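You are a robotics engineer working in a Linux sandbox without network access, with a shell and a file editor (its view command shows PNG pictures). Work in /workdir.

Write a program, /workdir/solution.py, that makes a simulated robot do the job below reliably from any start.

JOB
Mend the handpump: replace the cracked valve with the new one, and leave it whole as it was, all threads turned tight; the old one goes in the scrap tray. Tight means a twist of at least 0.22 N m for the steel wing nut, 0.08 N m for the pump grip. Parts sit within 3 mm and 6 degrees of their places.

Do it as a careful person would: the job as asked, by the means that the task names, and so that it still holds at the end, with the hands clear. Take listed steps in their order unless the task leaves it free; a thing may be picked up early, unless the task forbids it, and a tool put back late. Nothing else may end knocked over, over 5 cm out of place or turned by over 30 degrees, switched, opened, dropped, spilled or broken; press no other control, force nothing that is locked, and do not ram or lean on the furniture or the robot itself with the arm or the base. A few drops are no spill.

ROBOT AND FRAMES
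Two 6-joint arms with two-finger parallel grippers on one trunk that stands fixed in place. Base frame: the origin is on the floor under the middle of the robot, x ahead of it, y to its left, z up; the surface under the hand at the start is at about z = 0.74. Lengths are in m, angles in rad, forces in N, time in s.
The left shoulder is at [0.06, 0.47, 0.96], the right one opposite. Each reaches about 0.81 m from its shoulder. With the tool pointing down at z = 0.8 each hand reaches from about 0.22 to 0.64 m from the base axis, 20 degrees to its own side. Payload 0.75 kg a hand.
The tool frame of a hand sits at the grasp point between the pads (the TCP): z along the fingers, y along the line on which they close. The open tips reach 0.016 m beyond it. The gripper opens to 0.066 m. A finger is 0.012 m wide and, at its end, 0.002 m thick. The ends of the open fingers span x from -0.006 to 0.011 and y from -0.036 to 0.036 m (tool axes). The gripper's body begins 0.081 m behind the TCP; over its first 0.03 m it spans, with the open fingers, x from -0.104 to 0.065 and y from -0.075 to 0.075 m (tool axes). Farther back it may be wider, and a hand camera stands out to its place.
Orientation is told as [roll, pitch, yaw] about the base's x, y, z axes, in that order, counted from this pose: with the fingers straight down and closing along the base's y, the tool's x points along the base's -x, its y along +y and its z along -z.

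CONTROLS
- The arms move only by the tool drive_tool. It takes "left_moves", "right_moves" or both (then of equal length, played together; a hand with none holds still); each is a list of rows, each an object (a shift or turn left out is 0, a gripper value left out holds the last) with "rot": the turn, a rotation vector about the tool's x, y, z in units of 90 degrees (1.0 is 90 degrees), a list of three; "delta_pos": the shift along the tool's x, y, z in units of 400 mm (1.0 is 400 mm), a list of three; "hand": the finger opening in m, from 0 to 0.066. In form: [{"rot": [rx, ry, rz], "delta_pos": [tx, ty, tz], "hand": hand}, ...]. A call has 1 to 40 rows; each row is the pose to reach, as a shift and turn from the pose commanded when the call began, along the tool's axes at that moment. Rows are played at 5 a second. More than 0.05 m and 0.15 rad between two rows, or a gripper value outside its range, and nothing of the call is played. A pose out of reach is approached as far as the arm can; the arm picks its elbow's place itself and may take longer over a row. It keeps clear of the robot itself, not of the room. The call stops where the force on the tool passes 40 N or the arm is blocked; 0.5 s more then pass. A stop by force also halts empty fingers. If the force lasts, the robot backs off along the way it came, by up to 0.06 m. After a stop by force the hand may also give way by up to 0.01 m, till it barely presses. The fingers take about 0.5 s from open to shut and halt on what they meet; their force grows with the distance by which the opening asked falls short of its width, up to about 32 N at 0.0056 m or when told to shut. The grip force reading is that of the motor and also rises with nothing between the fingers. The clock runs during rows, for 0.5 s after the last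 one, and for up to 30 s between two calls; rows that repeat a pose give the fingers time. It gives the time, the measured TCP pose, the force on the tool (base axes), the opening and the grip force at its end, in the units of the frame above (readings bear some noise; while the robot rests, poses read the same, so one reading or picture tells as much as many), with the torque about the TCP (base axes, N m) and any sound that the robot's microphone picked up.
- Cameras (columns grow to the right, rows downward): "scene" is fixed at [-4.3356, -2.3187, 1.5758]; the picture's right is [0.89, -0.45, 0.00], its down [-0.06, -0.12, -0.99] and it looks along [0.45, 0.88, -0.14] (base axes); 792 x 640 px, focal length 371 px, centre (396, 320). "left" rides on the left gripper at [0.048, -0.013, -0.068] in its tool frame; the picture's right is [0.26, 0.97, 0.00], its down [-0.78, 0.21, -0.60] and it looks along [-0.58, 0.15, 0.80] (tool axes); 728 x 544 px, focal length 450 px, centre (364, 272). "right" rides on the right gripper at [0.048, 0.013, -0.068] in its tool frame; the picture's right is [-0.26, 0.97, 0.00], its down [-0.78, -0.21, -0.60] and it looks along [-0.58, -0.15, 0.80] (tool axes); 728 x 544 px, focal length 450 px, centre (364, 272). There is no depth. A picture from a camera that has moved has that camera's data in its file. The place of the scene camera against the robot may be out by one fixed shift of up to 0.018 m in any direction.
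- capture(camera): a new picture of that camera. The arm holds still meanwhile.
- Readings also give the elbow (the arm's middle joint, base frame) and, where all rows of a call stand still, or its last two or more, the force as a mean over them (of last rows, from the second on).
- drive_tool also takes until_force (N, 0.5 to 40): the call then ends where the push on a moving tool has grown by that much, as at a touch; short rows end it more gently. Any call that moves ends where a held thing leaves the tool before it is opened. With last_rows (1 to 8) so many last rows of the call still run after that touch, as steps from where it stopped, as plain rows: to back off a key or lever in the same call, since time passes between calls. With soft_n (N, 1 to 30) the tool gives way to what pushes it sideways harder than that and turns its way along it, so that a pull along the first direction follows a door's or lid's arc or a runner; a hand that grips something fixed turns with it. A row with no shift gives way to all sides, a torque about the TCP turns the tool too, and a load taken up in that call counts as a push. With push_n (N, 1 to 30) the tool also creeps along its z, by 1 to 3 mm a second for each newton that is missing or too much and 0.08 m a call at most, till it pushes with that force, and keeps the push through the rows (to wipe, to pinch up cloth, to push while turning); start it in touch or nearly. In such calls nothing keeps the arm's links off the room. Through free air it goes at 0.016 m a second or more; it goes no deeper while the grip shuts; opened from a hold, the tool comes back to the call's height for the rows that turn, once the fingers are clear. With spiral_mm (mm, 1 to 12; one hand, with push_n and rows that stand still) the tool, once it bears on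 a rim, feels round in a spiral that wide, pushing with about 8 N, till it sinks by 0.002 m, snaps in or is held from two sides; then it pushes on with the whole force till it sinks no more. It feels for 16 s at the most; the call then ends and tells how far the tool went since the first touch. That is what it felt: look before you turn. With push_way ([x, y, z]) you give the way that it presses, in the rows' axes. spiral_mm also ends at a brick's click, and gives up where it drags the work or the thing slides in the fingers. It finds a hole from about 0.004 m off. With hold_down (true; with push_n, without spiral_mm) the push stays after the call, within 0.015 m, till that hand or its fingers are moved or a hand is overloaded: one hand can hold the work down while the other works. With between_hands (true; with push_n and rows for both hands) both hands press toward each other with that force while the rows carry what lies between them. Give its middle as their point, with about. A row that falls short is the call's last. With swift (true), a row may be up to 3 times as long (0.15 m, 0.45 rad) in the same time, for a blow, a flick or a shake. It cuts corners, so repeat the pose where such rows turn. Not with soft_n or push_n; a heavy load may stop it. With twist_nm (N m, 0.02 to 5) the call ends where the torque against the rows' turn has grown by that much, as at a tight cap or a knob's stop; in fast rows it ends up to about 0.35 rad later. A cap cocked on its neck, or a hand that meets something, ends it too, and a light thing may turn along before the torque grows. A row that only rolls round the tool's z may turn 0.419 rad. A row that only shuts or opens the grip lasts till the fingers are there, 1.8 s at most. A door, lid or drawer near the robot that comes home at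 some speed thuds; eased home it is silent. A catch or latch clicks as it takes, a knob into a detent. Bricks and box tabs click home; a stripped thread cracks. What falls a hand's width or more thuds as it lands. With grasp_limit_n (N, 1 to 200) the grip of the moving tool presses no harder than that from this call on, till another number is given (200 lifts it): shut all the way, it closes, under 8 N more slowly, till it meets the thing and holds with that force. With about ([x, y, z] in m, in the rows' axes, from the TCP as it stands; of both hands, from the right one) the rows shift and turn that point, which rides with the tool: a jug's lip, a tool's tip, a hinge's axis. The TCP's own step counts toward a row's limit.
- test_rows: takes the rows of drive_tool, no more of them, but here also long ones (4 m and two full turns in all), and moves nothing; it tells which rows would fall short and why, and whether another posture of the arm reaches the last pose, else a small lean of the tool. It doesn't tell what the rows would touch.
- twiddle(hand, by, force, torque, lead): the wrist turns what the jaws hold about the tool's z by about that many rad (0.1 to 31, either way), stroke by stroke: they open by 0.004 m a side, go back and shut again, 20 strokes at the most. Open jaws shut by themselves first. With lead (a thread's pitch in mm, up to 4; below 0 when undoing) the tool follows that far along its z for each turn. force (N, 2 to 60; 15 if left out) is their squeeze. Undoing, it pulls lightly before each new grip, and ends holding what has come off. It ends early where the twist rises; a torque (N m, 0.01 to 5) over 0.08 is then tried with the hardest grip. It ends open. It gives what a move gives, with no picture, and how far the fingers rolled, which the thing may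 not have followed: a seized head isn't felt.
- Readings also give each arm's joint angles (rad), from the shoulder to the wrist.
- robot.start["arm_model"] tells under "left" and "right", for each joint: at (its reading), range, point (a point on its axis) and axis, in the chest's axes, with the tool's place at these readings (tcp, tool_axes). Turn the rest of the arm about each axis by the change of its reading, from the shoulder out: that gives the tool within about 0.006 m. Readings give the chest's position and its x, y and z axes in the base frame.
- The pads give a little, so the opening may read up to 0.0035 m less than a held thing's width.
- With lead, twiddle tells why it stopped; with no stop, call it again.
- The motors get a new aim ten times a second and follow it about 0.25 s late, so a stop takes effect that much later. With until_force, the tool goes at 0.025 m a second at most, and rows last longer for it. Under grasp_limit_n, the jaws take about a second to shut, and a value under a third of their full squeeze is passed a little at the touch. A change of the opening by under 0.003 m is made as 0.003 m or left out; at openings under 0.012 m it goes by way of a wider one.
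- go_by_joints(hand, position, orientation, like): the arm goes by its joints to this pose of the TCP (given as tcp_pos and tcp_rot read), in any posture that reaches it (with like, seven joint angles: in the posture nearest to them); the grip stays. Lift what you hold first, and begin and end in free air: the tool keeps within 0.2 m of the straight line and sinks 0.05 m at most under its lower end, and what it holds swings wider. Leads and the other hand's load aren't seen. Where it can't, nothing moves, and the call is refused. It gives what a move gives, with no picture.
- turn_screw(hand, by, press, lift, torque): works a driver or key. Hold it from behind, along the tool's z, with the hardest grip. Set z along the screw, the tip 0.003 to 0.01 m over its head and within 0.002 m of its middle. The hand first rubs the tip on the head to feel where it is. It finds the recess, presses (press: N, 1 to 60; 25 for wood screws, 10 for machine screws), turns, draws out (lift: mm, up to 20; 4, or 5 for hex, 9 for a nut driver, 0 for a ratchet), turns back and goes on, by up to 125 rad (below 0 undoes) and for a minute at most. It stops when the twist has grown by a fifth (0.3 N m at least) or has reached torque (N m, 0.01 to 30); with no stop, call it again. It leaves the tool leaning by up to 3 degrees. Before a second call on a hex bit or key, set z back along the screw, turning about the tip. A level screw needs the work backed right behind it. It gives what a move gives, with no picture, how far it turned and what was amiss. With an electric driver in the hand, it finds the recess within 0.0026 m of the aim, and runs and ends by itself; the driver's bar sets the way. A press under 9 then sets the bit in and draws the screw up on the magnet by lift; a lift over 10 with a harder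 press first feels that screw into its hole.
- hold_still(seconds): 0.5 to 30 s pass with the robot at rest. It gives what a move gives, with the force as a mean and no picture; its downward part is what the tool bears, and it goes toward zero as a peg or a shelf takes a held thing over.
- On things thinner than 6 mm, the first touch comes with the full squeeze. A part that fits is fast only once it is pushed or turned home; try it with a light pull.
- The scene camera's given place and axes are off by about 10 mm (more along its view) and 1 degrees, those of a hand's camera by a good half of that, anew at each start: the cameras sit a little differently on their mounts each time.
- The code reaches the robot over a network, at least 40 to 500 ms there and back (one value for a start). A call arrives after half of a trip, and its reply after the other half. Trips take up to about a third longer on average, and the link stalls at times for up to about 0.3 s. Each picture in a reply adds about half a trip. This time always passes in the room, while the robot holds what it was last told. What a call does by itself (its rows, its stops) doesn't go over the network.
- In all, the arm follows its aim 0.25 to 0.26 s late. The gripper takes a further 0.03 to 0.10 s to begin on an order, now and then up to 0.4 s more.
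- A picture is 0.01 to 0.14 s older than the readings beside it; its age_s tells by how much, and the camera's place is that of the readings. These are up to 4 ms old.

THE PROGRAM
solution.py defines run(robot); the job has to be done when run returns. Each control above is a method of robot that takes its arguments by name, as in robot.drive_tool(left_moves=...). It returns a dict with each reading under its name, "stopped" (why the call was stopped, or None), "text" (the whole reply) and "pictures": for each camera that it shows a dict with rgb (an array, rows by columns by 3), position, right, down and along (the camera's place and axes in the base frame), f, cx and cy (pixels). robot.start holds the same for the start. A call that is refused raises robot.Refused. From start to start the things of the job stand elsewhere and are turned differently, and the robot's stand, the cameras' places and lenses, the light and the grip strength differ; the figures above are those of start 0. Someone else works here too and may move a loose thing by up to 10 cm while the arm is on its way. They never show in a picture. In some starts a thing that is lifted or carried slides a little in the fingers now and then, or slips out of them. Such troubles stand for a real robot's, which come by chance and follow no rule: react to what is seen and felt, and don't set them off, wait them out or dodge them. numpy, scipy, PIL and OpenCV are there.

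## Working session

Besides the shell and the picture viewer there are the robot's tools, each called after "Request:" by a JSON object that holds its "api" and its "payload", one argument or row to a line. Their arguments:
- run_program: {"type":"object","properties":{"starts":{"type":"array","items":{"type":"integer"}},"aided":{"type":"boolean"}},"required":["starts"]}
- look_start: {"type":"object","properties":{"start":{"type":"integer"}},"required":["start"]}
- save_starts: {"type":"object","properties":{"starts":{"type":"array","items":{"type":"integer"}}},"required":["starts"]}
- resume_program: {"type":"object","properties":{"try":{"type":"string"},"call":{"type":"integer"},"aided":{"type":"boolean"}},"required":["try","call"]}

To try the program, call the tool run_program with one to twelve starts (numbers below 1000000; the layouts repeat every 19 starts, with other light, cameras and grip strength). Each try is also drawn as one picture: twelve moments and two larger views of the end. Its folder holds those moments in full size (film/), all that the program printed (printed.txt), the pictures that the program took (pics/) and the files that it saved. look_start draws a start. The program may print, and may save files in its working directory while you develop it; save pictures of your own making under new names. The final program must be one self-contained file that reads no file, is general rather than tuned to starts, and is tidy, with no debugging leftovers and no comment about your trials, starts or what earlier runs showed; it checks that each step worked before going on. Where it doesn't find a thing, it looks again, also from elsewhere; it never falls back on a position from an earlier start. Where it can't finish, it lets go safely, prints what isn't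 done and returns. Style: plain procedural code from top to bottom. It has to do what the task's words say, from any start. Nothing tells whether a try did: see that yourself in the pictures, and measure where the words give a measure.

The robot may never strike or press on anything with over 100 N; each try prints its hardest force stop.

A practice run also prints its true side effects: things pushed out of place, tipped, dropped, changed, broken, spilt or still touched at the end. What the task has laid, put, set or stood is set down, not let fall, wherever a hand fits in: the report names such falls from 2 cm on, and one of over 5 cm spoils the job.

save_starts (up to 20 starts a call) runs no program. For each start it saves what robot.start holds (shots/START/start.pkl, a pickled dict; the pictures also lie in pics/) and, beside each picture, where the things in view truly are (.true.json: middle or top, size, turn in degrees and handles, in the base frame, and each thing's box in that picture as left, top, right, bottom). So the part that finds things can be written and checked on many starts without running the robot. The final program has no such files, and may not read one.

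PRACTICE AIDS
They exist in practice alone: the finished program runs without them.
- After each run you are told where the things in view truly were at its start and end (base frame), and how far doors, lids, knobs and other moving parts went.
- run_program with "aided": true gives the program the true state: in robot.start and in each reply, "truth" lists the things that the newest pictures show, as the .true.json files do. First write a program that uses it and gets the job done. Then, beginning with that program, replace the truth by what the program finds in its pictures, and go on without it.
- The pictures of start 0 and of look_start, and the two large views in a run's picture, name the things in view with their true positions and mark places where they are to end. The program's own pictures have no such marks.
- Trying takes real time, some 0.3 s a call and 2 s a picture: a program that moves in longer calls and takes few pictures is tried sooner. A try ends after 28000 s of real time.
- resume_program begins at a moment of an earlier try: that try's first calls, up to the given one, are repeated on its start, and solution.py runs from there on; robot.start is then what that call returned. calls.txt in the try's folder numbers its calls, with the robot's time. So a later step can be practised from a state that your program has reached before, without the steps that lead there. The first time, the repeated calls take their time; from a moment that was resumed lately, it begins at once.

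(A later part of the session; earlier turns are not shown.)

View /workdir/runs/026_start2/film.png

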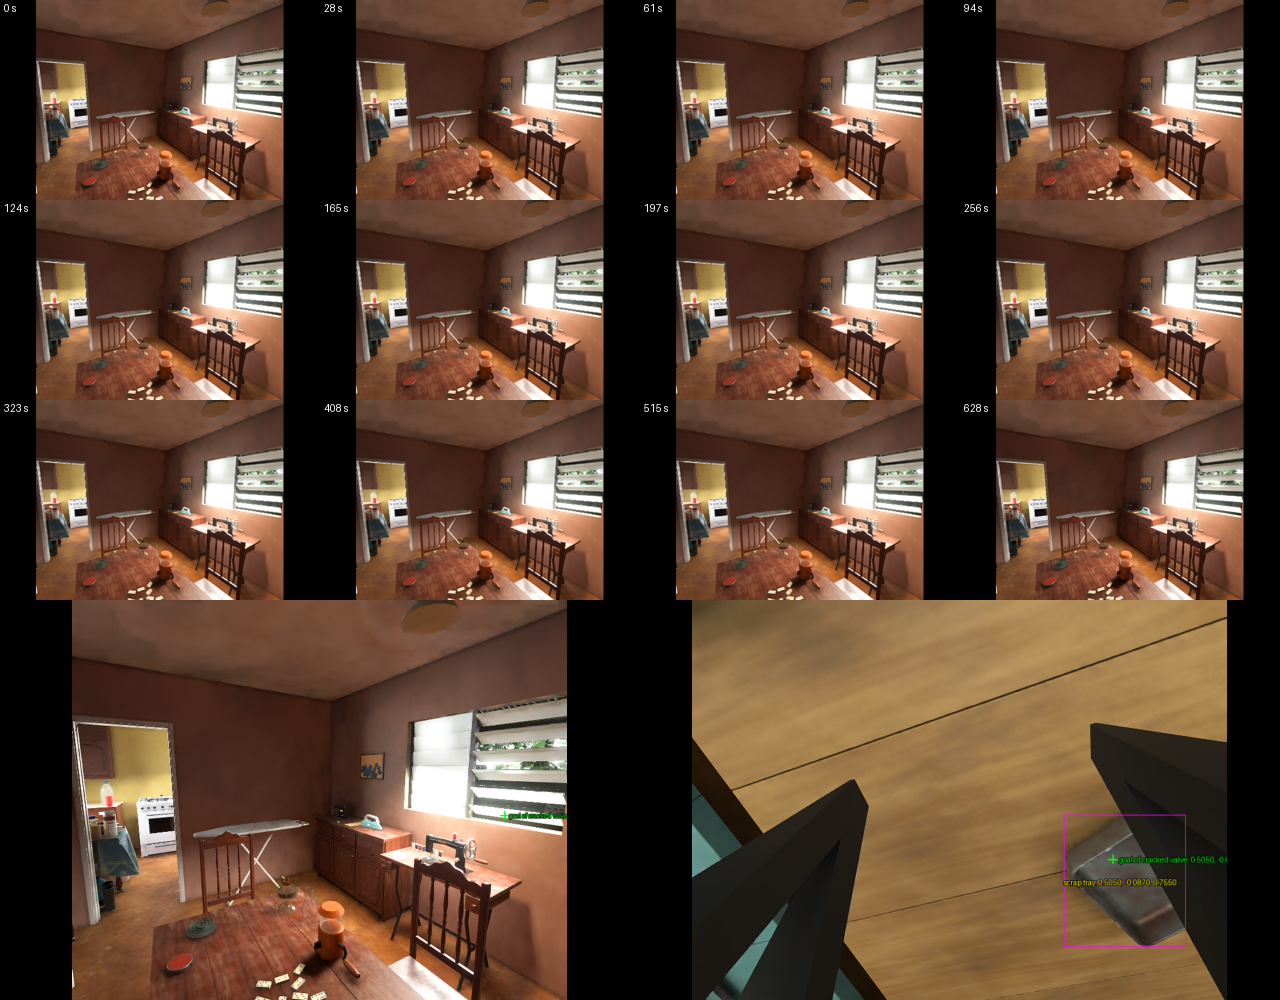

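```bash
cd /workdir/runs; awk '/##### take out the cage/{f=1} f' 026_start2/log.txt | grep -v 'leg\|refit\|likely' | head -24 | cut -c1-200; ls 026_start2/pics | grep png | tail -45 | head -12; head -c 1500 026_start2/calls.txt; grep -n "36[0-9]\.\|37[0-9]\." 026_start2/calls.txt | cut -c1-250
```

```text
##### take out the cage
   . l t=408.4 n=33 p=[ 29.16 351.78 230.08] gap=63.0 F=[ 0.6  0.3 -3.1] T=[ 0.08 -0.05  0.02] lag=[ 64.98  -1.23  -5.19 -65.67 -32.91 105.57] stopped in row 7 (left hand): the held thing left the too
   . l t=417.9 n=27 p=[  6.56  -1.82 142.13] gap=63.3 F=[-6.5  4.5 28.3] T=[-0.28  1.17 -0.2 ] lag=[ 0.58  1.69  0.71 -0.14 -1.43  0.48]  
picture 34 left t=417.9
      TRUTH new valve [0.299, 0.103, 0.751] yaw 49.0 tilt 0 [0.74, 0.763]
      TRUTH valve cage [0.49, 0.199, 0.796] yaw -90.0 tilt 3 [0.78, 0.811]
      TRUTH pump barrel [0.49, 0.195, 0.823] yaw -88.0 tilt 6 [0.775, 0.87]
      TRUTH spout head [0.434, 0.54, 0.794] yaw -158.0 tilt 148 [0.734, 0.854]
      TRUTH scrap tray [0.505, -0.087, 0.755] yaw 25.0 tilt 0 [0.74, 0.77]
      TRUTH leaflet [0.814, 0.365, 0.873] yaw -103.0 tilt 0 [0.74, 1.005]
sight 0.46 174 off [-1.41  0.26  0.05] 0.4
   . l t=423.3 n=10 p=[-69.96  35.51 120.26] gap=66.0 F=[ 0.  -0.4  1.5] T=[0.06 0.03 0.07] lag=[-0.47 -0.6   0.35  0.32 -0.4  -0.68]  
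picture 35 left t=423.3
      TRUTH new valve [0.299, 0.103, 0.751] yaw 49.0 tilt 0 [0.74, 0.763]
      TRUTH pump barrel [0.49, 0.2, 0.82] yaw -87.0 tilt 0 [0.775, 0.865]
      TRUTH spout head [0.434, 0.54, 0.794] yaw -158.0 tilt 148 [0.734, 0.854]
      TRUTH scrap tray [0.505, -0.087, 0.755] yaw 25.0 tilt 0 [0.74, 0.77]
      TRUTH leaflet [0.814, 0.365, 0.873] yaw -103.0 tilt 0 [0.74, 1.005]
sight 0.7 372 off [-0.67  0.14 -0.54] 0.29
   . l t=428.4 n=7 p=[-63.88  -7.3  132.51] gap=66.0 F=[-1.4  2.6 -0.2] T=[ 0.   -0.02 -0.02] lag=[ 0.55 -0.37 -1.05 -0.28  0.27  0.65]  
picture 36 left t=428.4
      TRUTH new valve [0.299, 0.103, 0.751] yaw 49.0 tilt 0 [0.74, 0.763]
      TRUTH pump barrel [0.49, 0.2, 0.82] yaw -87.0 tilt 0 [0.775, 0.865]
      TRUTH spout head [0.434, 0.54, 0.794] yaw -158.0 tilt 148 [0.734, 0.854]
101_left.png
107_left.png
109_left.png
129_left.png
135_left.png
139_left.png
146_left.png
151_left.png
172_left.png
174_left.png
176_left.png
179_left.png
1 1.0 s go_by_joints
2 1.9 s go_by_joints
3 6.6 s drive_tool
4 8.8 s drive_tool
5 9.1 s capture
6 10.5 s drive_tool
7 10.7 s capture
8 12.2 s drive_tool
9 12.3 s capture
10 16.3 s drive_tool
11 16.5 s capture
12 22.5 s drive_tool
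13 22.7 s capture
14 27.4 s drive_tool
15 27.6 s capture
16 33.6 s drive_tool
17 33.7 s capture
18 43.1 s drive_tool
19 43.2 s capture
20 47.9 s drive_tool
21 48.0 s capture
22 55.6 s drive_tool
23 55.8 s capture
24 60.9 s drive_tool
25 61.1 s capture
26 65.0 s drive_tool
27 67.4 s drive_tool
28 67.6 s capture
29 69.1 s drive_tool
30 69.2 s capture
31 70.6 s drive_tool
32 70.8 s capture
33 76.4 s drive_tool
34 76.5 s capture
35 79.3 s drive_tool
36 79.5 s capture
37 83.7 s drive_tool
38 83.9 s capture
39 88.5 s drive_tool
40 88.7 s capture
41 93.5 s drive_tool
42 93.7 s capture
43 96.9 s drive_tool
44 97.1 s capture
45 102.8 s drive_tool
46 103.0 s capture
47 109.2 s drive_tool
48 113.7 s drive_tool
49 113.9 s capture
50 117.6 s drive_tool
51 117.8 s capture
52 124.3 s drive_tool
53 131.6 s drive_tool
54 137.1 s drive_tool
55 142.6 s drive_tool
56 148.2 s drive_tool
57 153.7 s drive_tool
58 159.2 s drive_tool
59 164.8 s drive_tool
60 170.3 s drive_tool
61 175.8 s drive_tool
62 181.3 s drive_tool
63 186.8 s drive_tool
64 192.4 s drive_tool
65 197.5 s drive_tool
66 198.8 s drive_tool
67 198.9 s capture
68 203.1 s drive_tool
69 204.4 s drive_tool
70 207.6 s drive_tool
71 207.7 s capture
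72 210.1 s drive_tool
73 211.6 s drive_tool
74 212.9 s drive_tool
7120:120 363.9 s drive_tool
121:121 366.0 s drive_tool
122:122 369.1 s drive_tool
123:123 370.4 s drive_tool
124:124 373.9 s drive_tool
125:125 377.1 s drive_tool
```

```bash
cd /workdir/runs; for s in 0 1 3 4 5 6 8 12 16; do echo "=== $s"; grep -B3 -A1 "left the tool" 026_start$s/log.txt | grep -v 'leg\|TRUTH' | cut -c1-110 | head -12; done
```

```text
=== 0
=== 1
TWIST left nut -70.06 -69.28 0.42 0.0262 4.7
   . l t=1119.3 n=2 p=[ -1.4   59.14 186.81] gap=26.2 F=[-2.1  0.1 -0.3] T=[-0.11 -0.05  0.46] lag=[ 0.02 -1.2
TWIST left nut -71.78 -70.59 0.46 0.0262 4.7
   . l t=1120.5 n=3 p=[  0.92  58.7  209.05] gap=25.1 F=[-0.5  0.2 -2.6] T=[-0.03  0.02 -0.05] lag=[ 0.22 -2.5
picture 82 left t=1121.4
--
TWIST left nut 55.73 60.12 2.068 0.03 26.6
   . l t=1168.4 n=2 p=[  2.38  60.51 184.53] gap=30.0 F=[ 0.1 -4.4  0.6] T=[ 0.36 -0.09  2.79] lag=[ 0.22 -1.4
TWIST left nut 54.01 59.43 2.789 0.03 27.2
   . l t=1169.9 n=3 p=[  2.6   59.54 206.14] gap=26.2 F=[ 0.7 -1.2  2.2] T=[ 0.02 -0.01  0.05] lag=[ 0.35 -2.3
picture 83 left t=1170.9
=== 3
=== 4
stroke left nut -54.0 height 0.0 twist 0.023834703610219228 False
   . l t=996.5 n=2 p=[ -0.75  58.12 186.72] gap=26.2 F=[-1.8  0.1 -2.5] T=[-0.05 -0.05  0.22] lag=[-0.04 -1.08
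TWIST left nut -97.19 -95.99 0.214 0.0262 2.0
   . l t=997.6 n=3 p=[  0.1   60.01 206.64] gap=25.5 F=[ 1.  -0.2 -1.4] T=[-0.01 -0.04 -0.08] lag=[-0.35 -1.72
picture 77 left t=998.5
--
TWIST left nut 77.25 77.99 0.274 0.0266 3.0
   . l t=1050.9 n=2 p=[  1.41  61.91 186.49] gap=26.6 F=[-0.5 -0.8  0. ] T=[-0.03 -0.06  0.33] lag=[-0.   -1.0
TWIST left nut 75.53 76.38 0.324 0.0266 3.0
   . l t=1051.9 n=2 p=[  0.52  60.36 209.57] gap=23.8 F=[ 1.3  0.5 -1. ] T=[-0.04 -0.04 -0.02] lag=[ 0.31 -1.8
picture 81 left t=1053.0
--
=== 5
=== 6
TWIST right nut 34.5 35.52 0.262 0.0264 2.0
   . l t=1113.3 n=2 p=[  0.88 -61.48 187.62] gap=26.8 F=[-0.4  0.4  0.6] T=[-0.07 -0.06  0.5 ] lag=[ 0.04 -1.4
TWIST right nut 32.78 33.91 0.508 0.0268 2.9
   . l t=1115.2 n=3 p=[ -1.81 -58.68 201.6 ] gap=25.6 F=[-2.   2.2 -0.3] T=[-0.04 -0.05 -0.02] lag=[ 0.36 -0.9
picture 77 left t=1116.3
--
TWIST right nut 33.03 34.12 0.307 0.0266 2.4
   . l t=1173.3 n=2 p=[  1.79 -60.31 188.08] gap=27.1 F=[-1.1  0.5 -4.9] T=[-0.03 -0.07  0.58] lag=[ 0.04 -1.4
TWIST right nut 31.31 32.8 0.581 0.0271 3.4
   . l t=1175.0 n=3 p=[ -0.5  -60.37 208.52] gap=25.6 F=[ 1.3 -0.7  0.3] T=[ 0.    0.04 -0.01] lag=[ 0.28 -0.7
picture 81 left t=1176.1
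--
=== 8
   . l t=977.7 n=6 p=[  0.71  59.87 186.33] gap=25.8 F=[ 1.  -0.5  1.1] T=[0.05 0.   0.03] lag=[ 0.23 -0.55 -0
   . l t=989.0 n=32 p=[ -1.58  58.96 186.28] gap=27.0 F=[-2.9  0.7  4.8] T=[0.01 0.1  0.22] lag=[-0.38 -0.69 -
stroke left nut -97.0 height 0.0 twist 0.22055351582981006 True
   . l t=990.2 n=15 p=[ -0.13  60.22 207.  ] gap=25.8 F=[-0.5  0.3 -2.2] T=[-0.01 -0.04 -0.02] lag=[ -0.35   0
stroke left nut -153.0 height 0.0 twist 0.000344811202324239 False
--
stroke right nut -2.0 height 0.0 twist 0.11440796011911467 False
   . l t=1020.1 n=2 p=[  1.89 -60.61 185.96] gap=27.0 F=[ 2.8 -2.   0.2] T=[0.03 0.05 0.32] lag=[ 0.01 -1.47 -
TWIST right nut 45.22 46.3 0.317 0.027 2.8
   . l t=1021.5 n=3 p=[ -0.96 -60.3  207.13] gap=25.8 F=[ 2.  -2.3  2.1] T=[0.03 0.   0.02] lag=[ 0.25 -0.54 -
picture 76 left t=1022.4
--
=== 12
   . l t=961.8 n=7 p=[ -1.06  58.12 186.03] gap=25.5 F=[ 1.1 -1.9  1.7] T=[0.03 0.03 0.02] lag=[-0.03 -0.55 -0
   . l t=974.0 n=32 p=[ -0.62  58.41 185.13] gap=26.6 F=[-0.8 -0.9  3.4] T=[-0.03  0.02  0.18] lag=[-0.34 -0.9
stroke left nut -97.0 height 0.0 twist 0.18027584175092315 True
   . l t=975.1 n=14 p=[ -0.51  61.07 206.56] gap=25.5 F=[-0.2 -0.3 -1.7] T=[ 0.   -0.01 -0.02] lag=[ -0.33   0
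stroke left nut -147.0 height 0.0 twist 0.03683171828051733 False
   . l t=978.0 n=6 p=[  0.95  59.73 186.06] gap=25.5 F=[ 1.2 -1.2  1.9] T=[0.04 0.04 0.03] lag=[-0.18 -0.9   0
   . l t=988.2 n=32 p=[ -1.25  61.73 186.88] gap=26.6 F=[ 0.2 -0.1  0. ] T=[0.   0.07 0.2 ] lag=[ 0.27 -1.79 -
stroke left nut -97.0 height 0.0 twist 0.20416643414517643 True
   . l t=989.5 n=15 p=[ -0.07  60.86 207.01] gap=25.5 F=[-0.3  0.8 -1.1] T=[-0.02  0.   -0.08] lag=[ -0.2    0
stroke left nut -156.0 height 0.0 twist 0.016084323288218384 False
--
TWIST left nut -118.68 -117.55 0.44 0.0274 5.1
=== 16
   . r t=535.9 n=5 p=[-180.85  -97.19   58.85] gap=12.6 F=[ 1.3  2.4 -3.2] T=[ 0.05 -0.04  0.03] lag=[ 0.33 -1
   . r t=539.8 n=12 p=[  23.34 -186.93  101.37] gap=0.0 F=[-4.8 -3.7 -1.2] T=[0.   0.   0.06] lag=[-3.79  1.76
--
TWIST left nut -28.2 -27.24 0.254 0.0265 2.3
   . l t=1233.9 n=2 p=[ -2.27  58.39 185.5 ] gap=26.5 F=[-2.3  0.6 -0.7] T=[-0.06 -0.05  0.31] lag=[ 0.01 -1.3
TWIST left nut -29.92 -29.1 0.305 0.0265 2.3
   . l t=1235.2 n=3 p=[  0.05  58.35 208.67] gap=25.8 F=[ 0.3 -1.3 -1.7] T=[ 0.05  0.01 -0.06] lag=[-0.45 -2.3
picture 89 left t=1236.2
--
TWIST left nut -67.0 -66.08 0.435 0.0272 4.8
   . l t=1304.9 n=2 p=[ -1.76  58.84 184.88] gap=27.2 F=[-3.2  1.9 -3.7] T=[-0.12 -0.08  0.47] lag=[ 0.06 -1.3
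TWIST left nut -68.72 -67.37 0.46 0.0272 4.6
```

```bash
cd /workdir/runs; awk '/##### put back barrel/{f=1} f' 026_start3/log.txt | grep -v 'leg\|likely\|TRUTH scrap\|TRUTH leaf\|TRUTH new\|TRUTH valve\|TRUTH steel\|TRUTH crack' | head -75 | cut -c1-170
```

```text
##### put back barrel, head and cover
   . l t=582.4 n=14 p=[-85.52 231.65 231.89] gap=66.0 F=[ 3.1 -1.1  0.2] T=[0.04 0.03 0.01] lag=[-0.22 -1.68  0.23  0.18 -0.38 -0.03]  
picture 51 left t=582.4
      TRUTH pump barrel [0.489, 0.381, 0.785] yaw -91.0 tilt 0 [0.74, 0.83]
      TRUTH spout head [0.466, 0.381, 0.84] yaw -90.0 tilt 0 [0.823, 0.858]
      TRUTH pump cover [0.489, 0.381, 0.868] yaw -90.0 tilt 0 [0.858, 0.879]
      TRUTH pump grip [0.49, 0.381, 0.895] yaw -91.0 tilt 0 [0.879, 0.912]
refit barrel 0.99 250 0.1 [ -1.25 230.49 -35.19] yaw -0.4 moved [-1.25  0.49 -0.19] [-0.09 -0.1  -0.36]
refit cover 0.94 146 0.09 [ -0.28 230.67 -35.65] yaw -0.4 moved [ 0.29 -0.05 -0.17] [-0.05 -0.09 -0.14]
refit grip 0.97 218 0.15 [ -0.02 231.08 -53.68] yaw -0.6 moved [ 0.7   0.41 -0.12] [-0.    0.1  -0.27]
cover miss 0.000579170012611504
   . l t=590.9 n=29 p=[-22.51 352.84  76.95] gap=66.0 F=[-2.8 -1.3  2.2] T=[-0.1   0.02 -0.01] lag=[-0.43 -0.65 -0.46  0.11 -0.08 -0.57]  
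   . l t=592.9 n=7 p=[-10.34 284.2   64.22] gap=66.0 F=[0.3 0.9 1.1] T=[-0.07  0.05 -0.11] lag=[ 0.19 -0.49  0.38  0.55 -0.   -0.65]  
   . l t=595.7 n=11 p=[ -2.19 235.98  60.6 ] gap=66.0 F=[ 1.3  1.  -2.4] T=[-0.02  0.   -0.02] lag=[ 0.29 -1.84  0.28  0.35  0.01 -0.12]  
   . l t=597.4 n=2 p=[ -1.89 235.85  60.14] gap=56.6 F=[ 3.2  2.7 -0.6] T=[-0.08  0.07 -0.08] lag=[ 0.27 -1.76  0.01  0.01  0.33 -0.  ]  
   . l t=599.5 n=5 p=[ -1.97 234.95  81.07] gap=56.6 F=[  2.7   1.8 -11.7] T=[ 0.03 -0.08  0.05] lag=[ 0.14 -2.83  0.09  0.85  1.04 -0.06]  
   . l t=603.7 n=18 p=[ -2.51 235.51 245.94] gap=56.6 F=[  0.7  -0.3 -10.7] T=[ 0.1  -0.09  0.07] lag=[-0.42 -2.75 -1.11  1.4   1.    0.08]  
   . l t=612.4 n=40 p=[ -2.02  27.62 244.81] gap=56.6 F=[-5.3  0.9 -6.6] T=[ 0.18 -0.05 -0.1 ] lag=[ 0.27 -1.27 -1.41  1.79  0.51  0.15]  
   . l t=614.6 n=8 p=[ -0.65   6.63 245.08] gap=56.6 F=[-4.9  2.  -6. ] T=[ 0.26 -0.02 -0.11] lag=[ 0.5  -1.35 -1.4   1.77  0.4   0.2 ]  
   . l t=617.6 n=12 p=[  7.93   7.34 186.41] gap=56.6 F=[-3.5  5.8 12.1] T=[0.25 0.16 0.21] lag=[ 1.02  0.37  0.28 -0.42 -0.55 -0.92]  
   . r t=624.2 n=26 p=[-132.53  -70.53  215.11] gap=65.5 F=[-2.3 -6.5 -1.7] T=[-0.04  0.04  0.05] lag=[ 0.22 -0.37 -1.39 -0.4  -0.19  0.4 ]  
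picture 52 right t=624.2
      TRUTH pump barrel [0.494, 0.174, 0.901] yaw -99.0 tilt 69 [0.855, 0.948]
      TRUTH pump plunger [0.507, 0.129, 0.899] yaw -162.0 tilt 89 [0.87, 0.928]
      TRUTH spout head [0.5, 0.11, 0.911] yaw -155.0 tilt 90 [0.823, 0.999]
      TRUTH pump cover [0.518, 0.085, 0.899] yaw -159.0 tilt 90 [0.819, 0.978]
      TRUTH pump grip [0.525, 0.058, 0.9] yaw -162.0 tilt 89 [0.881, 0.918]
sight 0.68 314 off [0.24 0.36 0.44] 0.07
watch 0.17 [-0.2  -0.11  0.27] [-4.64 -3.08 -0.62] [-0.01 -2.53 -2.56]
   . r t=627.8 n=9 p=[ -33.53 -145.7   215.72] gap=65.5 F=[-2.6 -2.9 -0.2] T=[-0.04  0.   -0.03] lag=[-0.09 -0.5  -1.09  0.21  0.09 -0.22]  
picture 53 right t=627.8
      TRUTH pump barrel [0.494, 0.174, 0.901] yaw -99.0 tilt 69 [0.855, 0.948]
      TRUTH pump plunger [0.507, 0.128, 0.899] yaw -163.0 tilt 90 [0.87, 0.927]
      TRUTH spout head [0.5, 0.11, 0.911] yaw -155.0 tilt 90 [0.823, 0.999]
      TRUTH pump cover [0.518, 0.085, 0.898] yaw -160.0 tilt 90 [0.818, 0.978]
      TRUTH pump grip [0.525, 0.058, 0.899] yaw -163.0 tilt 90 [0.88, 0.918]
sight 0.7 258 off [-0.69  0.91 -0.39] 0.26
watch 0.15 [-0.05 -0.22  0.27] [ 1.84 -0.06  3.42] [-0.88 -2.43 -0.29]
stack head [  7.37   4.07 226.27] foot [ 10.19  -0.8  126.43] [-2.8  -1.6   0.68]
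   . l t=633.0 n=19 p=[  8.57   7.94 173.53] gap=56.6 F=[-2.1  4.   8.9] T=[0.18 0.11 0.15] lag=[ 1.02  0.06  0.26 -0.49 -0.2  -0.4 ]  
stack head [  7.85   4.12 213.34] foot [ 11.11   0.65 113.45] [-2.   -1.85  0.75]
   . l t=636.6 n=15 p=[  9.58   7.34 172.1 ] gap=56.6 F=[-2.2  4.4 20.6] T=[-0.01 -0.07  0.26] lag=[ 1.67  1.61  1.07 -2.03 -1.32 -0.23]  
stack head [  8.6    3.86 211.94] foot [ 12.56  -0.48 112.11] [-2.51 -2.25  1.04]
   . l t=640.6 n=17 p=[ 10.3    7.14 171.43] gap=56.6 F=[ 1.2  3.5 23.8] T=[ 0.14 -0.05  0.1 ] lag=[ 2.07  2.    1.29 -2.41 -1.35 -0.11]  
stack head [  9.16   3.77 211.27] foot [ 13.56  -0.83 111.48] [-2.66 -2.5   1.22]
   . l t=645.6 n=22 p=[ 11.4    6.57 170.14] gap=56.6 F=[-2.8  5.5 29.1] T=[-0.05 -0.01  0.08] lag=[ 2.09  2.91  1.27 -2.73 -1.81 -0.35]  
stack head [  9.94   3.8  210.02] foot [ 15.17  -2.29 110.34] [-3.53 -2.96  1.28]
   . l t=647.4 n=6 p=[  9.3    8.01 173.46] gap=56.6 F=[11.2 -4.7 -7.9] T=[-0.29 -0.28 -0.12] lag=[ 0.88 -2.74  0.34 -0.36  0.72  0.68]  
   . r t=648.6 n=1 p=[ -34.65 -143.06  213.65] gap=65.5 F=[3.3 2.1 1.4] T=[-0.02  0.07  0.04] lag=[ 0.3  -0.74 -1.09  0.08  0.47  0.53]  
picture 54 right t=648.6
      TRUTH pump barrel [0.495, 0.174, 0.901] yaw -97.0 tilt 69 [0.855, 0.947]
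      TRUTH pump plunger [0.509, 0.128, 0.898] yaw -166.0 tilt 90 [0.87, 0.926]
      TRUTH spout head [0.5, 0.11, 0.91] yaw -154.0 tilt 88 [0.822, 0.998]
      TRUTH pump cover [0.521, 0.085, 0.897] yaw -158.0 tilt 89 [0.819, 0.976]
      TRUTH pump grip [0.528, 0.058, 0.898] yaw -166.0 tilt 90 [0.88, 0.916]
sight 0.75 272 off [ 0.22  0.68 -0.08] 0.08
watch 0.21 [-0.05 -0.22  0.26] [-1.73 -5.45  2.13] [ 1.9  -5.23 -6.35]
   . r t=652.3 n=9 p=[-132.61  -70.27  214.57] gap=65.5 F=[3.5 5.9 1. ] T=[-0.07  0.05  0.05] lag=[ 0.14 -1.99 -0.6  -0.21 -0.17  0.38]  
picture 55 right t=652.3
      TRUTH pump barrel [0.495, 0.174, 0.901] yaw -97.0 tilt 69 [0.855, 0.947]
      TRUTH pump plunger [0.508, 0.128, 0.898] yaw -166.0 tilt 90 [0.87, 0.926]
      TRUTH spout head [0.5, 0.11, 0.91] yaw -154.0 tilt 88 [0.822, 0.998]
      TRUTH pump cover [0.52, 0.085, 0.898] yaw -157.0 tilt 89 [0.819, 0.976]
      TRUTH pump grip [0.527, 0.057, 0.898] yaw -166.0 tilt 90 [0.88, 0.916]
sight 0.69 313 off [0.3  0.34 0.2 ] 0.12
watch 0.15 [-0.2  -0.11  0.27] [-0.99 -1.15  1.1 ] [0.27 3.64 1.23]
stack head [  8.76   3.49 213.2 ] foot [ 11.62   1.78 113.26] [-0.99 -1.63  1.06]
   . l t=656.3 n=13 p=[  8.4    8.13 173.21] gap=56.6 F=[0.5 1.6 7.3] T=[0.19 0.07 0.06] lag=[ 1.03  0.05  0.17 -0.59  0.02 -0.12]  
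stack head [  7.58   4.31 213.02] foot [ 11.1    0.84 113.14] [-2.   -2.01  0.76]
   . l t=659.9 n=15 p=[  9.55   7.6  171.79] gap=56.6 F=[-1.4  4.  20.7] T=[0.14 0.05 0.22] lag=[ 1.71  1.61  0.96 -2.08 -1.32 -0.22]  
stack head [  8.77   4.12 211.63] foot [ 12.25  -0.21 111.79] [-2.5  -1.97  1.11]
   . l t=663.9 n=17 p=[ 10.59   7.32 171.14] gap=56.6 F=[ 1.4  4.6 22.3] T=[-0.11 -0.08  0.04] lag=[ 2.11  1.91  1.34 -2.46 -1.43 -0.23]  
stack head [  9.58   4.02 211.  ] foot [ 13.68  -0.74 111.2 ] [-2.76 -2.32  1.27]
   . l t=668.9 n=22 p=[ 11.59   6.57 169.56] gap=56.6 F=[-2.   6.3 29.7] T=[0.   0.06 0.18] lag=[ 2.09  2.81  1.3  -2.78 -1.82 -0.29]  
stack head [ 10.06   3.79 209.44] foot [ 15.47  -2.28 109.77] [-3.51 -3.06  1.28]
```

```bash
cd /workdir/runs; awk '/##### put the cracked/{f=1} /##### put in/{f=0} f' 026_start16/log.txt | grep -v 'leg\|TRUTH scrap\|TRUTH leaf\|TRUTH new\|TRUTH valve\|TRUTH steel\|TRUTH pump\|TRUTH spout' | cut -c1-170
```

```text
##### put the cracked valve in the scrap tray
   . l t=442.3 n=14 p=[  5.07  -0.33 108.9 ] gap=28.2 F=[-0.1 -0.6  0.7] T=[0.03 0.02 0.06] lag=[ 0.07 -0.85  0.59 -0.01 -0.69 -0.12]  
picture 36 left t=442.3
      TRUTH cracked valve [0.49, 0.1, 0.786] yaw -90.0 tilt 0 [0.775, 0.798]
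sight 0.84 486 off [ 1.13  1.1  -0.02] 0.37
refit old valve 0.42 93 0.05 [ 0.12  0.12 35.41] yaw 0.0 moved [0.12 0.12 0.41] [-0.73 -0.14 -0.  ]
refit old valve 0.64 184 0.09 [-1.32  1.26 47.6 ] yaw -0.5 moved [0.12 1.26 8.15] [  0.58 -10.98  -0.65]
refit old valve 0.66 190 0.08 [-1.16  1.1  46.05] yaw 0.5 moved [-0.44  2.35  6.6 ] [ 8.29 -8.27  0.79]
refit old valve 0.67 191 0.08 [-1.18  1.07 45.82] yaw 0.1 moved [-1.9   2.32  6.36] [8.2  4.33 0.03]
refit old valve 0.68 193 0.07 [-1.14  1.13 45.77] yaw -0.3 moved [-2.58  1.13  6.32] [-2.65 10.   -0.69]
refit old valve 0.67 189 0.07 [-1.13  1.17 45.78] yaw -0.2 moved [-1.85 -0.08  6.32] [-14.74   2.64  -0.94]
refit old valve 0.66 185 0.1 [-1.29  1.25 47.55] yaw 0.4 moved [-0.57  0.    8.09] [-10.91  -4.42   0.54]
refit old valve 0.65 186 0.08 [-1.16  1.18 46.2 ] yaw 0.0 moved [-1.16  1.18  4.2 ] [-3.31 -1.23  0.  ]
   . l t=452.6 n=32 p=[ -3.85   3.67 117.66] gap=28.2 F=[ 5.1 -4.7 -0.3] T=[-0.03  0.03 -0.03] lag=[ 0.29 -2.11 -0.38 -0.08  0.21  0.47]  
picture 37 left t=452.6
      TRUTH cracked valve [0.49, 0.1, 0.786] yaw -90.0 tilt 0 [0.775, 0.798]
sight 0.79 320 off [-0.28 -0.9  -0.59] 0.29
refit old valve 0.47 99 0.06 [-0.25 -0.1  35.26] yaw -0.2 moved [-0.25 -0.1   0.26] [0.7  0.93 0.  ]
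refit old valve 0.67 177 0.07 [ 0.81 -1.49 45.64] yaw -0.5 moved [ 2.25 -1.49  6.18] [  3.45 -10.9   -0.81]
refit old valve 0.64 175 0.07 [ 0.89 -1.53 46.18] yaw -0.5 moved [ 1.61 -0.28  6.73] [13.42 -4.98 -0.53]
refit old valve 0.67 185 0.08 [ 0.93 -1.55 47.11] yaw -0.1 moved [ 0.21 -0.3   7.66] [10.18  5.68  0.11]
refit old valve 0.68 190 0.09 [ 0.92 -1.55 47.09] yaw -0.7 moved [-0.52 -1.55  7.63] [-1.58 12.32 -0.72]
refit old valve 0.64 177 0.06 [ 0.82 -1.35 45.39] yaw 0.1 moved [ 0.1  -2.6   5.94] [-7.55  9.77  0.85]
refit old valve 0.7 185 0.06 [ 0.76 -1.31 45.25] yaw -0.1 moved [ 1.48 -2.56  5.8 ] [-7.81 -4.19  0.07]
refit old valve 0.7 175 0.06 [ 0.82 -1.45 45.57] yaw -0.1 moved [ 0.82 -1.45  3.57] [4.17 3.   0.07]
   . l t=456.4 n=5 p=[-3.14  1.11 79.31] gap=28.2 F=[-0.3  0.   1.4] T=[ 0.02  0.05 -0.03] lag=[ 0.3  -0.6  -0.55 -0.02 -0.02  0.26]  
   . l t=457.9 n=4 p=[-1.3   0.83 73.46] gap=28.2 F=[-2.2  1.6  0.9] T=[-0.02  0.06 -0.02] lag=[ 0.27 -0.49 -0.52 -0.18 -0.04 -0.05]  
   . l t=459.3 n=2 p=[-2.61 -1.35 74.02] gap=0.0 F=[-1.6  0.9  3.3] T=[-0.04  0.03  0.01] lag=[-0.03 -0.49 -0.42 -0.05 -0.06 -0.1 ]  
   . l t=460.5 n=1 p=[-1.45 -1.26 74.  ] gap=27.9 F=[-0.8 -0.3  1.2] T=[ 0.04 -0.01  0.07] lag=[ 0.11 -0.5  -0.4  -0.21  0.16 -0.04]  
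   . l t=462.2 n=5 p=[ -3.07   1.73 117.44] gap=27.9 F=[ 0.4 -0.7 -2. ] T=[ 0.03 -0.05 -0.05] lag=[-0.33 -1.64 -2.    0.2   0.68  0.2 ]  
   . l t=474.2 n=30 p=[-66.78  -6.09 126.77] gap=66.0 F=[-2.7  3.2  0.2] T=[ 0.02  0.05 -0.03] lag=[ 0.42 -0.47 -1.1  -0.21 -0.03  0.59]  
picture 38 left t=474.2
      TRUTH cracked valve [0.489, 0.099, 0.787] yaw -90.0 tilt 0 [0.775, 0.798]
sight 0.84 484 off [-0.02  0.2   0.12] 0.08
refit old valve 0.54 88 0.08 [-0.11 -0.69 35.11] yaw -0.1 moved [-0.11 -0.69  0.11] [ 0.23 -0.17 -0.  ]
refit old valve 0.54 77 0.1 [-2.79 -0.74 37.89] yaw -0.0 moved [-1.35 -0.74 -1.56] [ 0.01 -7.93  0.05]
refit old valve 0.54 80 0.12 [-3.41 -1.56 41.97] yaw 1.9 moved [-2.69 -0.32  2.51] [  5.41 -12.4    2.69]
refit old valve 0.62 97 0.11 [-1.67 -1.28 40.75] yaw 1.2 moved [-2.39 -0.03  1.29] [ 8.11 -3.42  1.83]
refit old valve 0.69 97 0.17 [-1.31 -0.8  41.39] yaw -0.1 moved [-2.75 -0.8   1.93] [ 0.17 -3.73  0.02]
refit old valve 0.55 117 0.24 [-4.81 -0.48 44.87] yaw -1.5 moved [-5.53 -1.73  5.42] [-8.28 -3.46 -1.9 ]
refit old valve 0.49 96 0.24 [-5.91  0.22 45.42] yaw -2.5 moved [-5.19 -1.02  5.96] [ -5.22 -13.99  -3.13]
refit old valve 0.53 115 0.25 [-5.23 -0.51 45.31] yaw -0.3 moved [-5.23 -0.51  3.31] [  3.27 -10.4    0.12]
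   . l t=482.3 n=4 p=[ -8.38  -2.05 114.43] gap=27.9 F=[-2.7  3.2  2. ] T=[ 0.02  0.05 -0.03] lag=[-0.3  -0.73 -0.24 -0.68 -0.86  0.72]  
picture 39 left t=482.3
      TRUTH cracked valve [0.489, 0.099, 0.787] yaw -90.0 tilt 0 [0.775, 0.798]
sight 0.8 399 off [-0.1   0.23  0.1 ] 0.07
refit old valve 0.49 122 0.06 [-0.66 -0.7  35.21] yaw -0.1 moved [-0.66 -0.7   0.21] [ 0.33 -1.39  0.  ]
refit old valve 0.32 68 0.07 [-2.44 -0.92 39.  ] yaw -0.1 moved [-1.   -0.92 -0.46] [-1.11  5.27  0.35]
refit old valve 0.52 116 0.08 [-2.78 -1.4  42.91] yaw 2.4 moved [-2.06 -0.15  3.46] [  9.22 -15.96   3.41]
refit old valve 0.5 119 0.08 [-2.16 -1.26 42.22] yaw 1.1 moved [-2.88 -0.01  2.76] [ 9.59 -3.41  1.96]
refit old valve 0.55 119 0.09 [-0.64 -0.73 40.27] yaw -0.1 moved [-2.08 -0.73  0.81] [ 1.6  -0.6   0.43]
refit old valve 0.5 129 0.08 [-4.39 -0.86 45.46] yaw -1.1 moved [-5.11 -2.11  6.  ] [-7.91 -0.98 -1.25]
refit old valve 0.47 116 0.1 [-4.65 -0.42 45.2 ] yaw -1.9 moved [-3.93 -1.67  5.75] [ -5.16 -12.62  -2.49]
refit old valve 0.44 114 0.2 [-3.92 -0.75 45.86] yaw -0.2 moved [-3.92 -0.75  3.86] [ 1.26 -4.69  0.02]
   . l t=487.4 n=4 p=[-69.42  -8.71 126.15] gap=66.0 F=[ 1.8 -2.6 -0.8] T=[ 0.   -0.03  0.06] lag=[ 0.03 -1.94 -0.3   0.06  0.22 -0.19]  
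picture 40 left t=487.4
      TRUTH cracked valve [0.489, 0.099, 0.787] yaw -90.0 tilt 0 [0.775, 0.798]
sight 0.89 510 off [0.06 0.46 0.1 ] 0.12
refit old valve 0.63 92 0.09 [ 0.27 -0.67 35.11] yaw -0.1 moved [ 0.27 -0.67  0.11] [ 0.26  0.32 -0.  ]
   . l t=496.4 n=10 p=[  3.38  -3.7  109.44] gap=27.9 F=[-0.6 -0.8  0.3] T=[0.01 0.01 0.05] lag=[-0.19 -0.9   0.77 -0.06 -0.84 -0.26]  
picture 41 left t=496.4
      TRUTH cracked valve [0.489, 0.099, 0.787] yaw -90.0 tilt 0 [0.775, 0.798]
sight 0.79 419 off [0.5  0.37 0.12] 0.07
refit old valve 0.46 96 0.05 [-0.89 -0.64 35.07] yaw -0.1 moved [-0.89 -0.64  0.07] [-0.88 -0.25 -0.  ]
refit old valve 0.47 98 0.05 [-2.1  -0.48 37.75] yaw -0.1 moved [-0.66 -0.48 -1.7 ] [-2.99 -4.29  0.73]
refit old valve 0.62 133 0.05 [-0.8  -0.64 40.68] yaw 1.8 moved [-0.08  0.6   1.22] [  2.12 -15.57   2.75]
refit old valve 0.66 120 0.05 [-0.5  -0.75 40.44] yaw 1.6 moved [-1.22  0.5   0.99] [ 1.86 -5.21  1.27]
refit old valve 0.56 85 0.06 [-0.92  0.   42.5 ] yaw -0.4 moved [-2.36  0.    3.05] [-4.72  1.86 -1.37]
refit old valve 0.61 165 0.06 [-1.31  1.18 45.84] yaw -0.6 moved [-2.03 -0.07  6.38] [-13.89   2.64  -1.12]
refit old valve 0.4 89 0.05 [-2.6   1.46 41.02] yaw 0.8 moved [-1.88  0.21  1.57] [-3.15  1.17  0.63]
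refit old valve 0.58 155 0.06 [-1.27  1.06 45.64] yaw 0.1 moved [-1.27  1.06  3.64] [-2.64 -2.97  0.18]
   . l t=500.2 n=5 p=[ 3.41 -3.04 76.52] gap=27.9 F=[ 1.3 -0.2  0.7] T=[ 0.02  0.05 -0.03] lag=[ 0.41 -0.7   0.14 -0.1  -0.17  0.55]  
   . l t=502.0 n=5 p=[ 0.85 -3.9  67.16] gap=27.9 F=[ 0.2 -0.1  0.9] T=[ 0.03  0.01 -0.05] lag=[ 0.36 -0.48 -0.25  0.11  0.18  0.61]  
   . l t=503.4 n=2 p=[ 0.38 -3.11 66.37] gap=12.2 F=[-2.5  4.1  1.3] T=[-0.03 -0.12 -0.02] lag=[ 0.36 -0.58 -0.2   0.17 -0.06  0.43]  
   . l t=505.1 n=5 p=[ 2.21 -2.82 96.52] gap=12.2 F=[ 3.2 -2.8 -2.4] T=[-0.08 -0.01  0.04] lag=[-0.28 -2.24 -0.98 -0.02  0.26 -0.02]  
   . l t=508.7 n=11 p=[-173.77 -101.98   71.09] gap=12.2 F=[-2.7  5.3  0.9] T=[-0.01 -0.02 -0.04] lag=[ 0.02 -0.58 -0.73  0.34 -0.07  0.43]  
picture 42 left t=508.7
      TRUTH cracked valve [0.308, 0.0, 0.792] yaw -61.0 tilt 16 [0.773, 0.811]
refit old valve 0.69 204 0.08 [-185.16  -99.31   42.94] yaw 30.3 moved [-1.59  0.85 -3.88] [ 2.68 11.87 -0.01]
refit old valve 0.16 33 0.09 [-181.16 -100.64   45.54] yaw 30.9 moved [-3.45  1.79  0.3 ] [3.45 2.21 0.24]
refit old valve 0.78 228 0.06 [-185.49  -99.26   41.85] yaw 29.9 moved [ 3.38 -1.25 -8.06] [-2.1   1.42  0.34]
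   . l t=511.6 n=6 p=[-177.3  -100.28   39.37] gap=12.2 F=[ 3.7 -6.4 -2.5] T=[-0.01  0.05 -0.03] lag=[ 0.42 -2.33  0.34 -0.42 -0.6   0.62]  
   . l t=513.4 n=5 p=[-177.59 -100.76   32.18] gap=12.2 F=[-0.2  0.1  4.4] T=[ 0.08 -0.01  0.03] lag=[ 0.35 -0.73  0.51 -0.28 -0.8   0.49]  
   . l t=514.7 n=2 p=[-177.57 -100.81   30.28] gap=28.2 F=[ 0.4 -0.8  1.8] T=[0.01 0.06 0.  ] lag=[ 0.33 -0.74  0.12 -0.22 -0.12  0.48]  
   . l t=516.6 n=5 p=[-176.93 -100.59   76.68] gap=28.2 F=[-0.1  0.  -1.8] T=[-0.06 -0.03 -0.04] lag=[ 0.3  -1.98 -0.83  0.05 -0.04 -0.01]  
picture 43 left t=516.6
      TRUTH cracked valve [0.309, 0.001, 0.751] yaw -59.0 tilt 0 [0.74, 0.763]
refit old valve 0.91 243 0.06 [-181.05  -99.77    0.41] yaw 25.8 moved [-0.16 -0.36  0.41] [-0.   -0.01 -4.15]
   . l t=522.9 n=24 p=[-188.67  363.48  361.76] gap=28.2 F=[ 2.9 -0.5  1.5] T=[ 0.03 -0.02  0.04] lag=[-0.01 -1.    0.08 -0.11  0.12 -0.01]  
   . r t=528.8 n=24 p=[-181.65  -97.62   71.74] gap=27.5 F=[-1.6 -3.4  1. ] T=[-0.09  0.    0.  ] lag=[ 0.27 -0.77 -0.81 -0.25 -0.03  0.2 ]  
picture 44 right t=528.8
      TRUTH cracked valve [0.309, 0.001, 0.751] yaw -59.0 tilt 0 [0.74, 0.763]
refit old valve 0.85 230 0.05 [-181.5   -98.23    0.94] yaw 26.0 moved [-0.45  1.54  0.94] [0.03 0.03 0.14]
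   . r t=531.1 n=5 p=[-181.08  -96.17   34.97] gap=27.5 F=[ 0.2 -0.6  1. ] T=[-0.04  0.04  0.03] lag=[ 0.2  -0.91  0.19  0.   -0.15  0.14]  
   . r t=532.8 n=4 p=[-180.62  -98.14   29.18] gap=27.5 F=[-0.1  0.4  1.3] T=[-0.07  0.01  0.  ] lag=[-0.36 -0.61 -0.21  0.47  0.15 -0.6 ]  
   . r t=534.1 n=2 p=[-180.73  -98.69   28.54] gap=12.6 F=[-1.9 -1.4  3. ] T=[ 0.07 -0.02 -0.02] lag=[-0.13 -0.69 -0.19 -0.23  0.03  0.1 ]  
   . r t=535.9 n=5 p=[-180.85  -97.19   58.85] gap=12.6 F=[ 1.3  2.4 -3.2] T=[ 0.05 -0.04  0.03] lag=[ 0.33 -1.91 -1.02 -0.22  0.26  0.45]  
   . r t=539.8 n=12 p=[  23.34 -186.93  101.37] gap=0.0 F=[-4.8 -3.7 -1.2] T=[0.   0.   0.06] lag=[-3.79  1.76 -5.64  0.15  1.88 -0.2 ] stopped in row 10 (right hand): th
   . r t=545.8 n=21 p=[-192.66 -570.92  361.57] gap=0.0 F=[2.7 0.3 2.1] T=[-0.01 -0.09  0.06] lag=[-0.06 -0.77 -0.16  0.04  0.19  0.39]  
   . l t=552.3 n=23 p=[ -75.16 -117.31  151.43] gap=66.0 F=[-4.4  5.6 -1.6] T=[-0.03  0.01 -0.06] lag=[ 0.24 -1.44  0.82 -0.11 -0.75  0.46]  
picture 45 left t=552.3
      TRUTH cracked valve [0.486, -0.065, 0.751] yaw 18.0 tilt 0 [0.74, 0.763]
refit old valve 0.21 9 0.24 [  24.97 -187.77    0.03] yaw 2.9 moved [ 2.47 -0.24  0.03] [ 0.  0. -0.]
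likely [(0.75, array([-0.  , -0.17])), (0.46, array([-0.01, -0.16])), (0.36, array([-0.  , -0.22])), (0.34, array([ 0.15, -0.01]))]
refit old valve 0.78 129 0.07 [  -4.19 -165.91   -0.05] yaw 2.9 moved [-0.91  0.13 -0.05] [-0.01  0.01 -0.  ]
   . l t=560.0 n=9 p=[  -8.51 -164.66   73.56] gap=27.9 F=[ 1.3 -1.3  0.5] T=[ 0.06  0.01 -0.06] lag=[-0.18 -1.35  1.15 -0.91 -0.82  0.89]  
picture 46 left t=560.0
      TRUTH cracked valve [0.486, -0.065, 0.751] yaw 18.0 tilt 0 [0.74, 0.763]
refit old valve 0.66 136 0.06 [  -4.31 -165.77    0.11] yaw 5.5 moved [-0.12  0.14  0.11] [-0.01 -0.08  2.66]
likely [(0.75, array([-0.  , -0.17])), (0.44, array([-0.  , -0.18])), (0.43, array([ 0.01, -0.17])), (0.42, array([ 0.04, -0.16]))]
refit old valve 0.66 138 0.07 [  -4.32 -165.77    0.12] yaw 5.2 moved [-0.13  0.14  0.12] [-0.01 -0.08  2.35]
refit old valve 0.1 26 0.15 [  -2.44 -184.22    0.03] yaw 2.9 moved [0.73 0.18 0.03] [-0.  0.  0.]
refit old valve 0.19 55 0.23 [  13.3  -168.81    0.03] yaw 2.9 moved [ 0.03 -0.85  0.03] [ 0.02 -0.   -0.  ]
refit old valve 0.12 8 0.0 [  42.98 -161.86    0.05] yaw 2.9 moved [ 3.02 -2.11  0.05] [-0.    0.    0.01]
   . l t=563.0 n=5 p=[ -10.1  -164.71   37.84] gap=27.9 F=[-0.4 -1.   0.6] T=[0.04 0.01 0.  ] lag=[ 0.32 -0.91  0.5  -0.91 -0.51  0.89]  
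   . l t=564.8 n=5 p=[ -10.76 -161.9    24.85] gap=27.9 F=[-2.3  3.1  2.9] T=[ 0.01  0.04 -0.05] lag=[ 0.33 -1.25  0.73 -0.95 -0.71  1.2 ]  
   . l t=566.1 n=2 p=[ -10.85 -161.98   24.79] gap=12.6 F=[-3.1  5.5  2.3] T=[-0.01 -0.04 -0.03] lag=[ 0.3  -1.26  0.73 -0.86 -0.71  0.78]  
   . l t=568.1 n=6 p=[ -11.25 -163.4    52.59] gap=12.6 F=[ 3.  -3.9 -2.8] T=[-0.01 -0.02  0.03] lag=[ 0.32 -3.43  1.24 -0.98 -1.05  0.51]  
   . l t=570.3 n=7 p=[-185.9   -99.48   66.01] gap=12.6 F=[ 2.3 -4.4 -2.2] T=[ 0.1   0.01 -0.03] lag=[ 0.49 -2.83  0.91 -0.44  0.11  0.55]  
picture 47 left t=570.3
      TRUTH cracked valve [0.311, -0.001, 0.792] yaw 23.0 tilt 0 [0.781, 0.804]
refit old valve 0.7 203 0.09 [-178.92 -101.59   41.75] yaw 10.0 moved [-0.14  0.51  0.18] [ 0.52  0.57 -0.  ]
refit old valve 0.56 165 0.12 [-179.29 -101.49   44.41] yaw 10.1 moved [-5.96  2.84  0.22] [4.2  6.53 0.13]
refit old valve 0.29 98 0.08 [-180.31 -101.15   39.51] yaw 10.5 moved [ 4.33 -1.44 -0.97] [-1.89 -3.07  0.05]
   . l t=573.0 n=5 p=[-185.69  -98.04   32.64] gap=12.6 F=[ 0.2 -0.2  0.3] T=[ 0.06 -0.03 -0.02] lag=[ 0.62 -0.74  0.45 -0.65  0.16  1.11]  
   . l t=574.7 n=5 p=[-188.52  -95.9    25.36] gap=12.6 F=[-0.1  0.1  0.6] T=[0.05 0.01 0.03] lag=[ 0.65 -0.36  0.21 -0.89  0.29  1.28]  
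   . l t=576.1 n=2 p=[-188.69  -95.49   24.61] gap=27.5 F=[0.8 1.1 1. ] T=[-0.01  0.   -0.02] lag=[ 0.63 -0.43  0.17 -0.78  0.28  1.14]  
   . l t=577.8 n=5 p=[-188.86  -97.71   69.72] gap=27.5 F=[-0.3 -0.8 -3.3] T=[0.05 0.   0.06] lag=[ 0.33 -1.99 -0.51 -0.36  0.36  0.33]  
picture 48 left t=577.8
      TRUTH cracked valve [0.309, 0.002, 0.751] yaw 23.0 tilt 0 [0.74, 0.763]
refit old valve 0.79 197 0.07 [-180.99  -98.48    0.27] yaw 12.4 moved [ 0.52 -0.02  0.27] [-0.03 -0.12  2.43]
   . l t=584.7 n=27 p=[-186.4   361.56  360.43] gap=27.5 F=[ 2.  -0.7  1.2] T=[ 0.   -0.03  0.07] lag=[-0.44 -1.57  0.29  0.21  0.22 -0.31]  
   . r t=590.4 n=24 p=[-180.28 -100.16   75.5 ] gap=27.9 F=[-1.2 -4.   0.2] T=[-0.06  0.01 -0.02] lag=[ 0.47  0.05 -1.51 -0.21 -0.23  0.31]  
picture 49 right t=590.4
      TRUTH cracked valve [0.309, 0.002, 0.751] yaw 23.0 tilt 0 [0.74, 0.763]
refit old valve 0.81 212 0.06 [-182.27  -97.1     1.17] yaw 12.5 moved [-1.28  1.38  1.17] [-0.01  0.02  0.09]
   . r t=592.8 n=5 p=[-182.86  -96.26   37.79] gap=27.9 F=[-1.6 -5.3  0.6] T=[-0.05  0.    0.04] lag=[ 0.24 -0.37 -1.08  0.08 -0.18  0.23]  
   . r t=594.5 n=5 p=[-180.56  -95.68   28.37] gap=27.9 F=[-2.3 -3.   2.1] T=[-0.07  0.05 -0.07] lag=[-0.33 -0.48 -0.87 -0.05 -0.13 -0.27]  
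   . r t=595.9 n=2 p=[-180.1   -96.08   27.55] gap=12.6 F=[-1.6 -3.4  0.8] T=[0.   0.02 0.  ] lag=[-0.25 -0.59 -0.83 -0.09 -0.13 -0.05]  
   . r t=597.6 n=5 p=[-184.06  -95.92   58.06] gap=12.6 F=[ 0.4  0.6 -2.1] T=[ 0.04 -0.02  0.04] lag=[ 0.01 -2.02 -1.01  0.38  0.03 -0.25]  
   . r t=601.7 n=12 p=[  52.75 -208.09   99.56] gap=12.6 F=[-7.1 -3.6  0.1] T=[ 0.    0.   -0.05] lag=[-0.47 -0.63 -1.13  0.29  0.05 -0.68]  
picture 50 right t=601.7
      TRUTH cracked valve [0.542, -0.109, 0.825] yaw 2.0 tilt 0 [0.813, 0.836]
refit old valve 0.55 153 0.03 [  51.53 -209.13   73.85] yaw -10.0 moved [0.26 0.12 0.62] [-1.82 -3.95  0.05]
refit old valve 0.6 166 0.04 [  51.55 -208.95   73.77] yaw -10.2 moved [-4.75 -3.95  0.21] [-8.37  7.79 -0.31]
refit old valve 0.5 141 0.04 [  50.77 -209.58   74.35] yaw -10.4 moved [ 4.44  3.83 -0.18] [  4.99 -10.26   0.24]
refit tray 0.93 164 0.08 [  51.11 -211.05    0.94] yaw 52.7 moved [-1.59 -0.84  0.94] [0.01 0.03 0.05]
   . r t=605.2 n=8 p=[  53.35 -209.7    38.12] gap=12.6 F=[-7.1 -4.6  0.8] T=[-0.02 -0.02 -0.03] lag=[-0.27 -0.72 -1.11  0.07  0.2  -0.16]  
   . r t=606.8 n=4 p=[  54.44 -210.03   31.23] gap=12.6 F=[-6.3 -4.5  1.3] T=[-0.02  0.03  0.02] lag=[-0.21 -0.74 -0.75 -0.23 -0.37  0.33]  
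   . r t=608.1 n=2 p=[  56.04 -209.6    31.18] gap=27.5 F=[-2.3 -1.9  0.7] T=[-0.01 -0.04  0.  ] lag=[-0.18 -0.75 -0.77 -0.13  0.11  0.19]  
   . r t=609.9 n=5 p=[  56.4  -210.13   74.35] gap=27.5 F=[-1.  -0.1 -2. ] T=[ 0.04 -0.03  0.07] lag=[-0.27 -3.23  0.51 -0.05 -0.97  0.12]  
picture 51 right t=609.9
      TRUTH cracked valve [0.545, -0.111, 0.755] yaw 2.0 tilt 0 [0.744, 0.767]
refit old valve 0.66 152 0.05 [  53.76 -211.09    3.16] yaw -10.4 moved [ 1.81  0.38 -1.78] [ 0.45 -1.37 -0.02]
   . r t=615.8 n=22 p=[-192.33 -569.76  362.65] gap=27.5 F=[2.2 1.2 1.9] T=[-0.03 -0.06  0.  ] lag=[-0.19 -0.91  0.16 -0.13 -0.07  0.42]  
===== checkpoint 6 t=615.8
```

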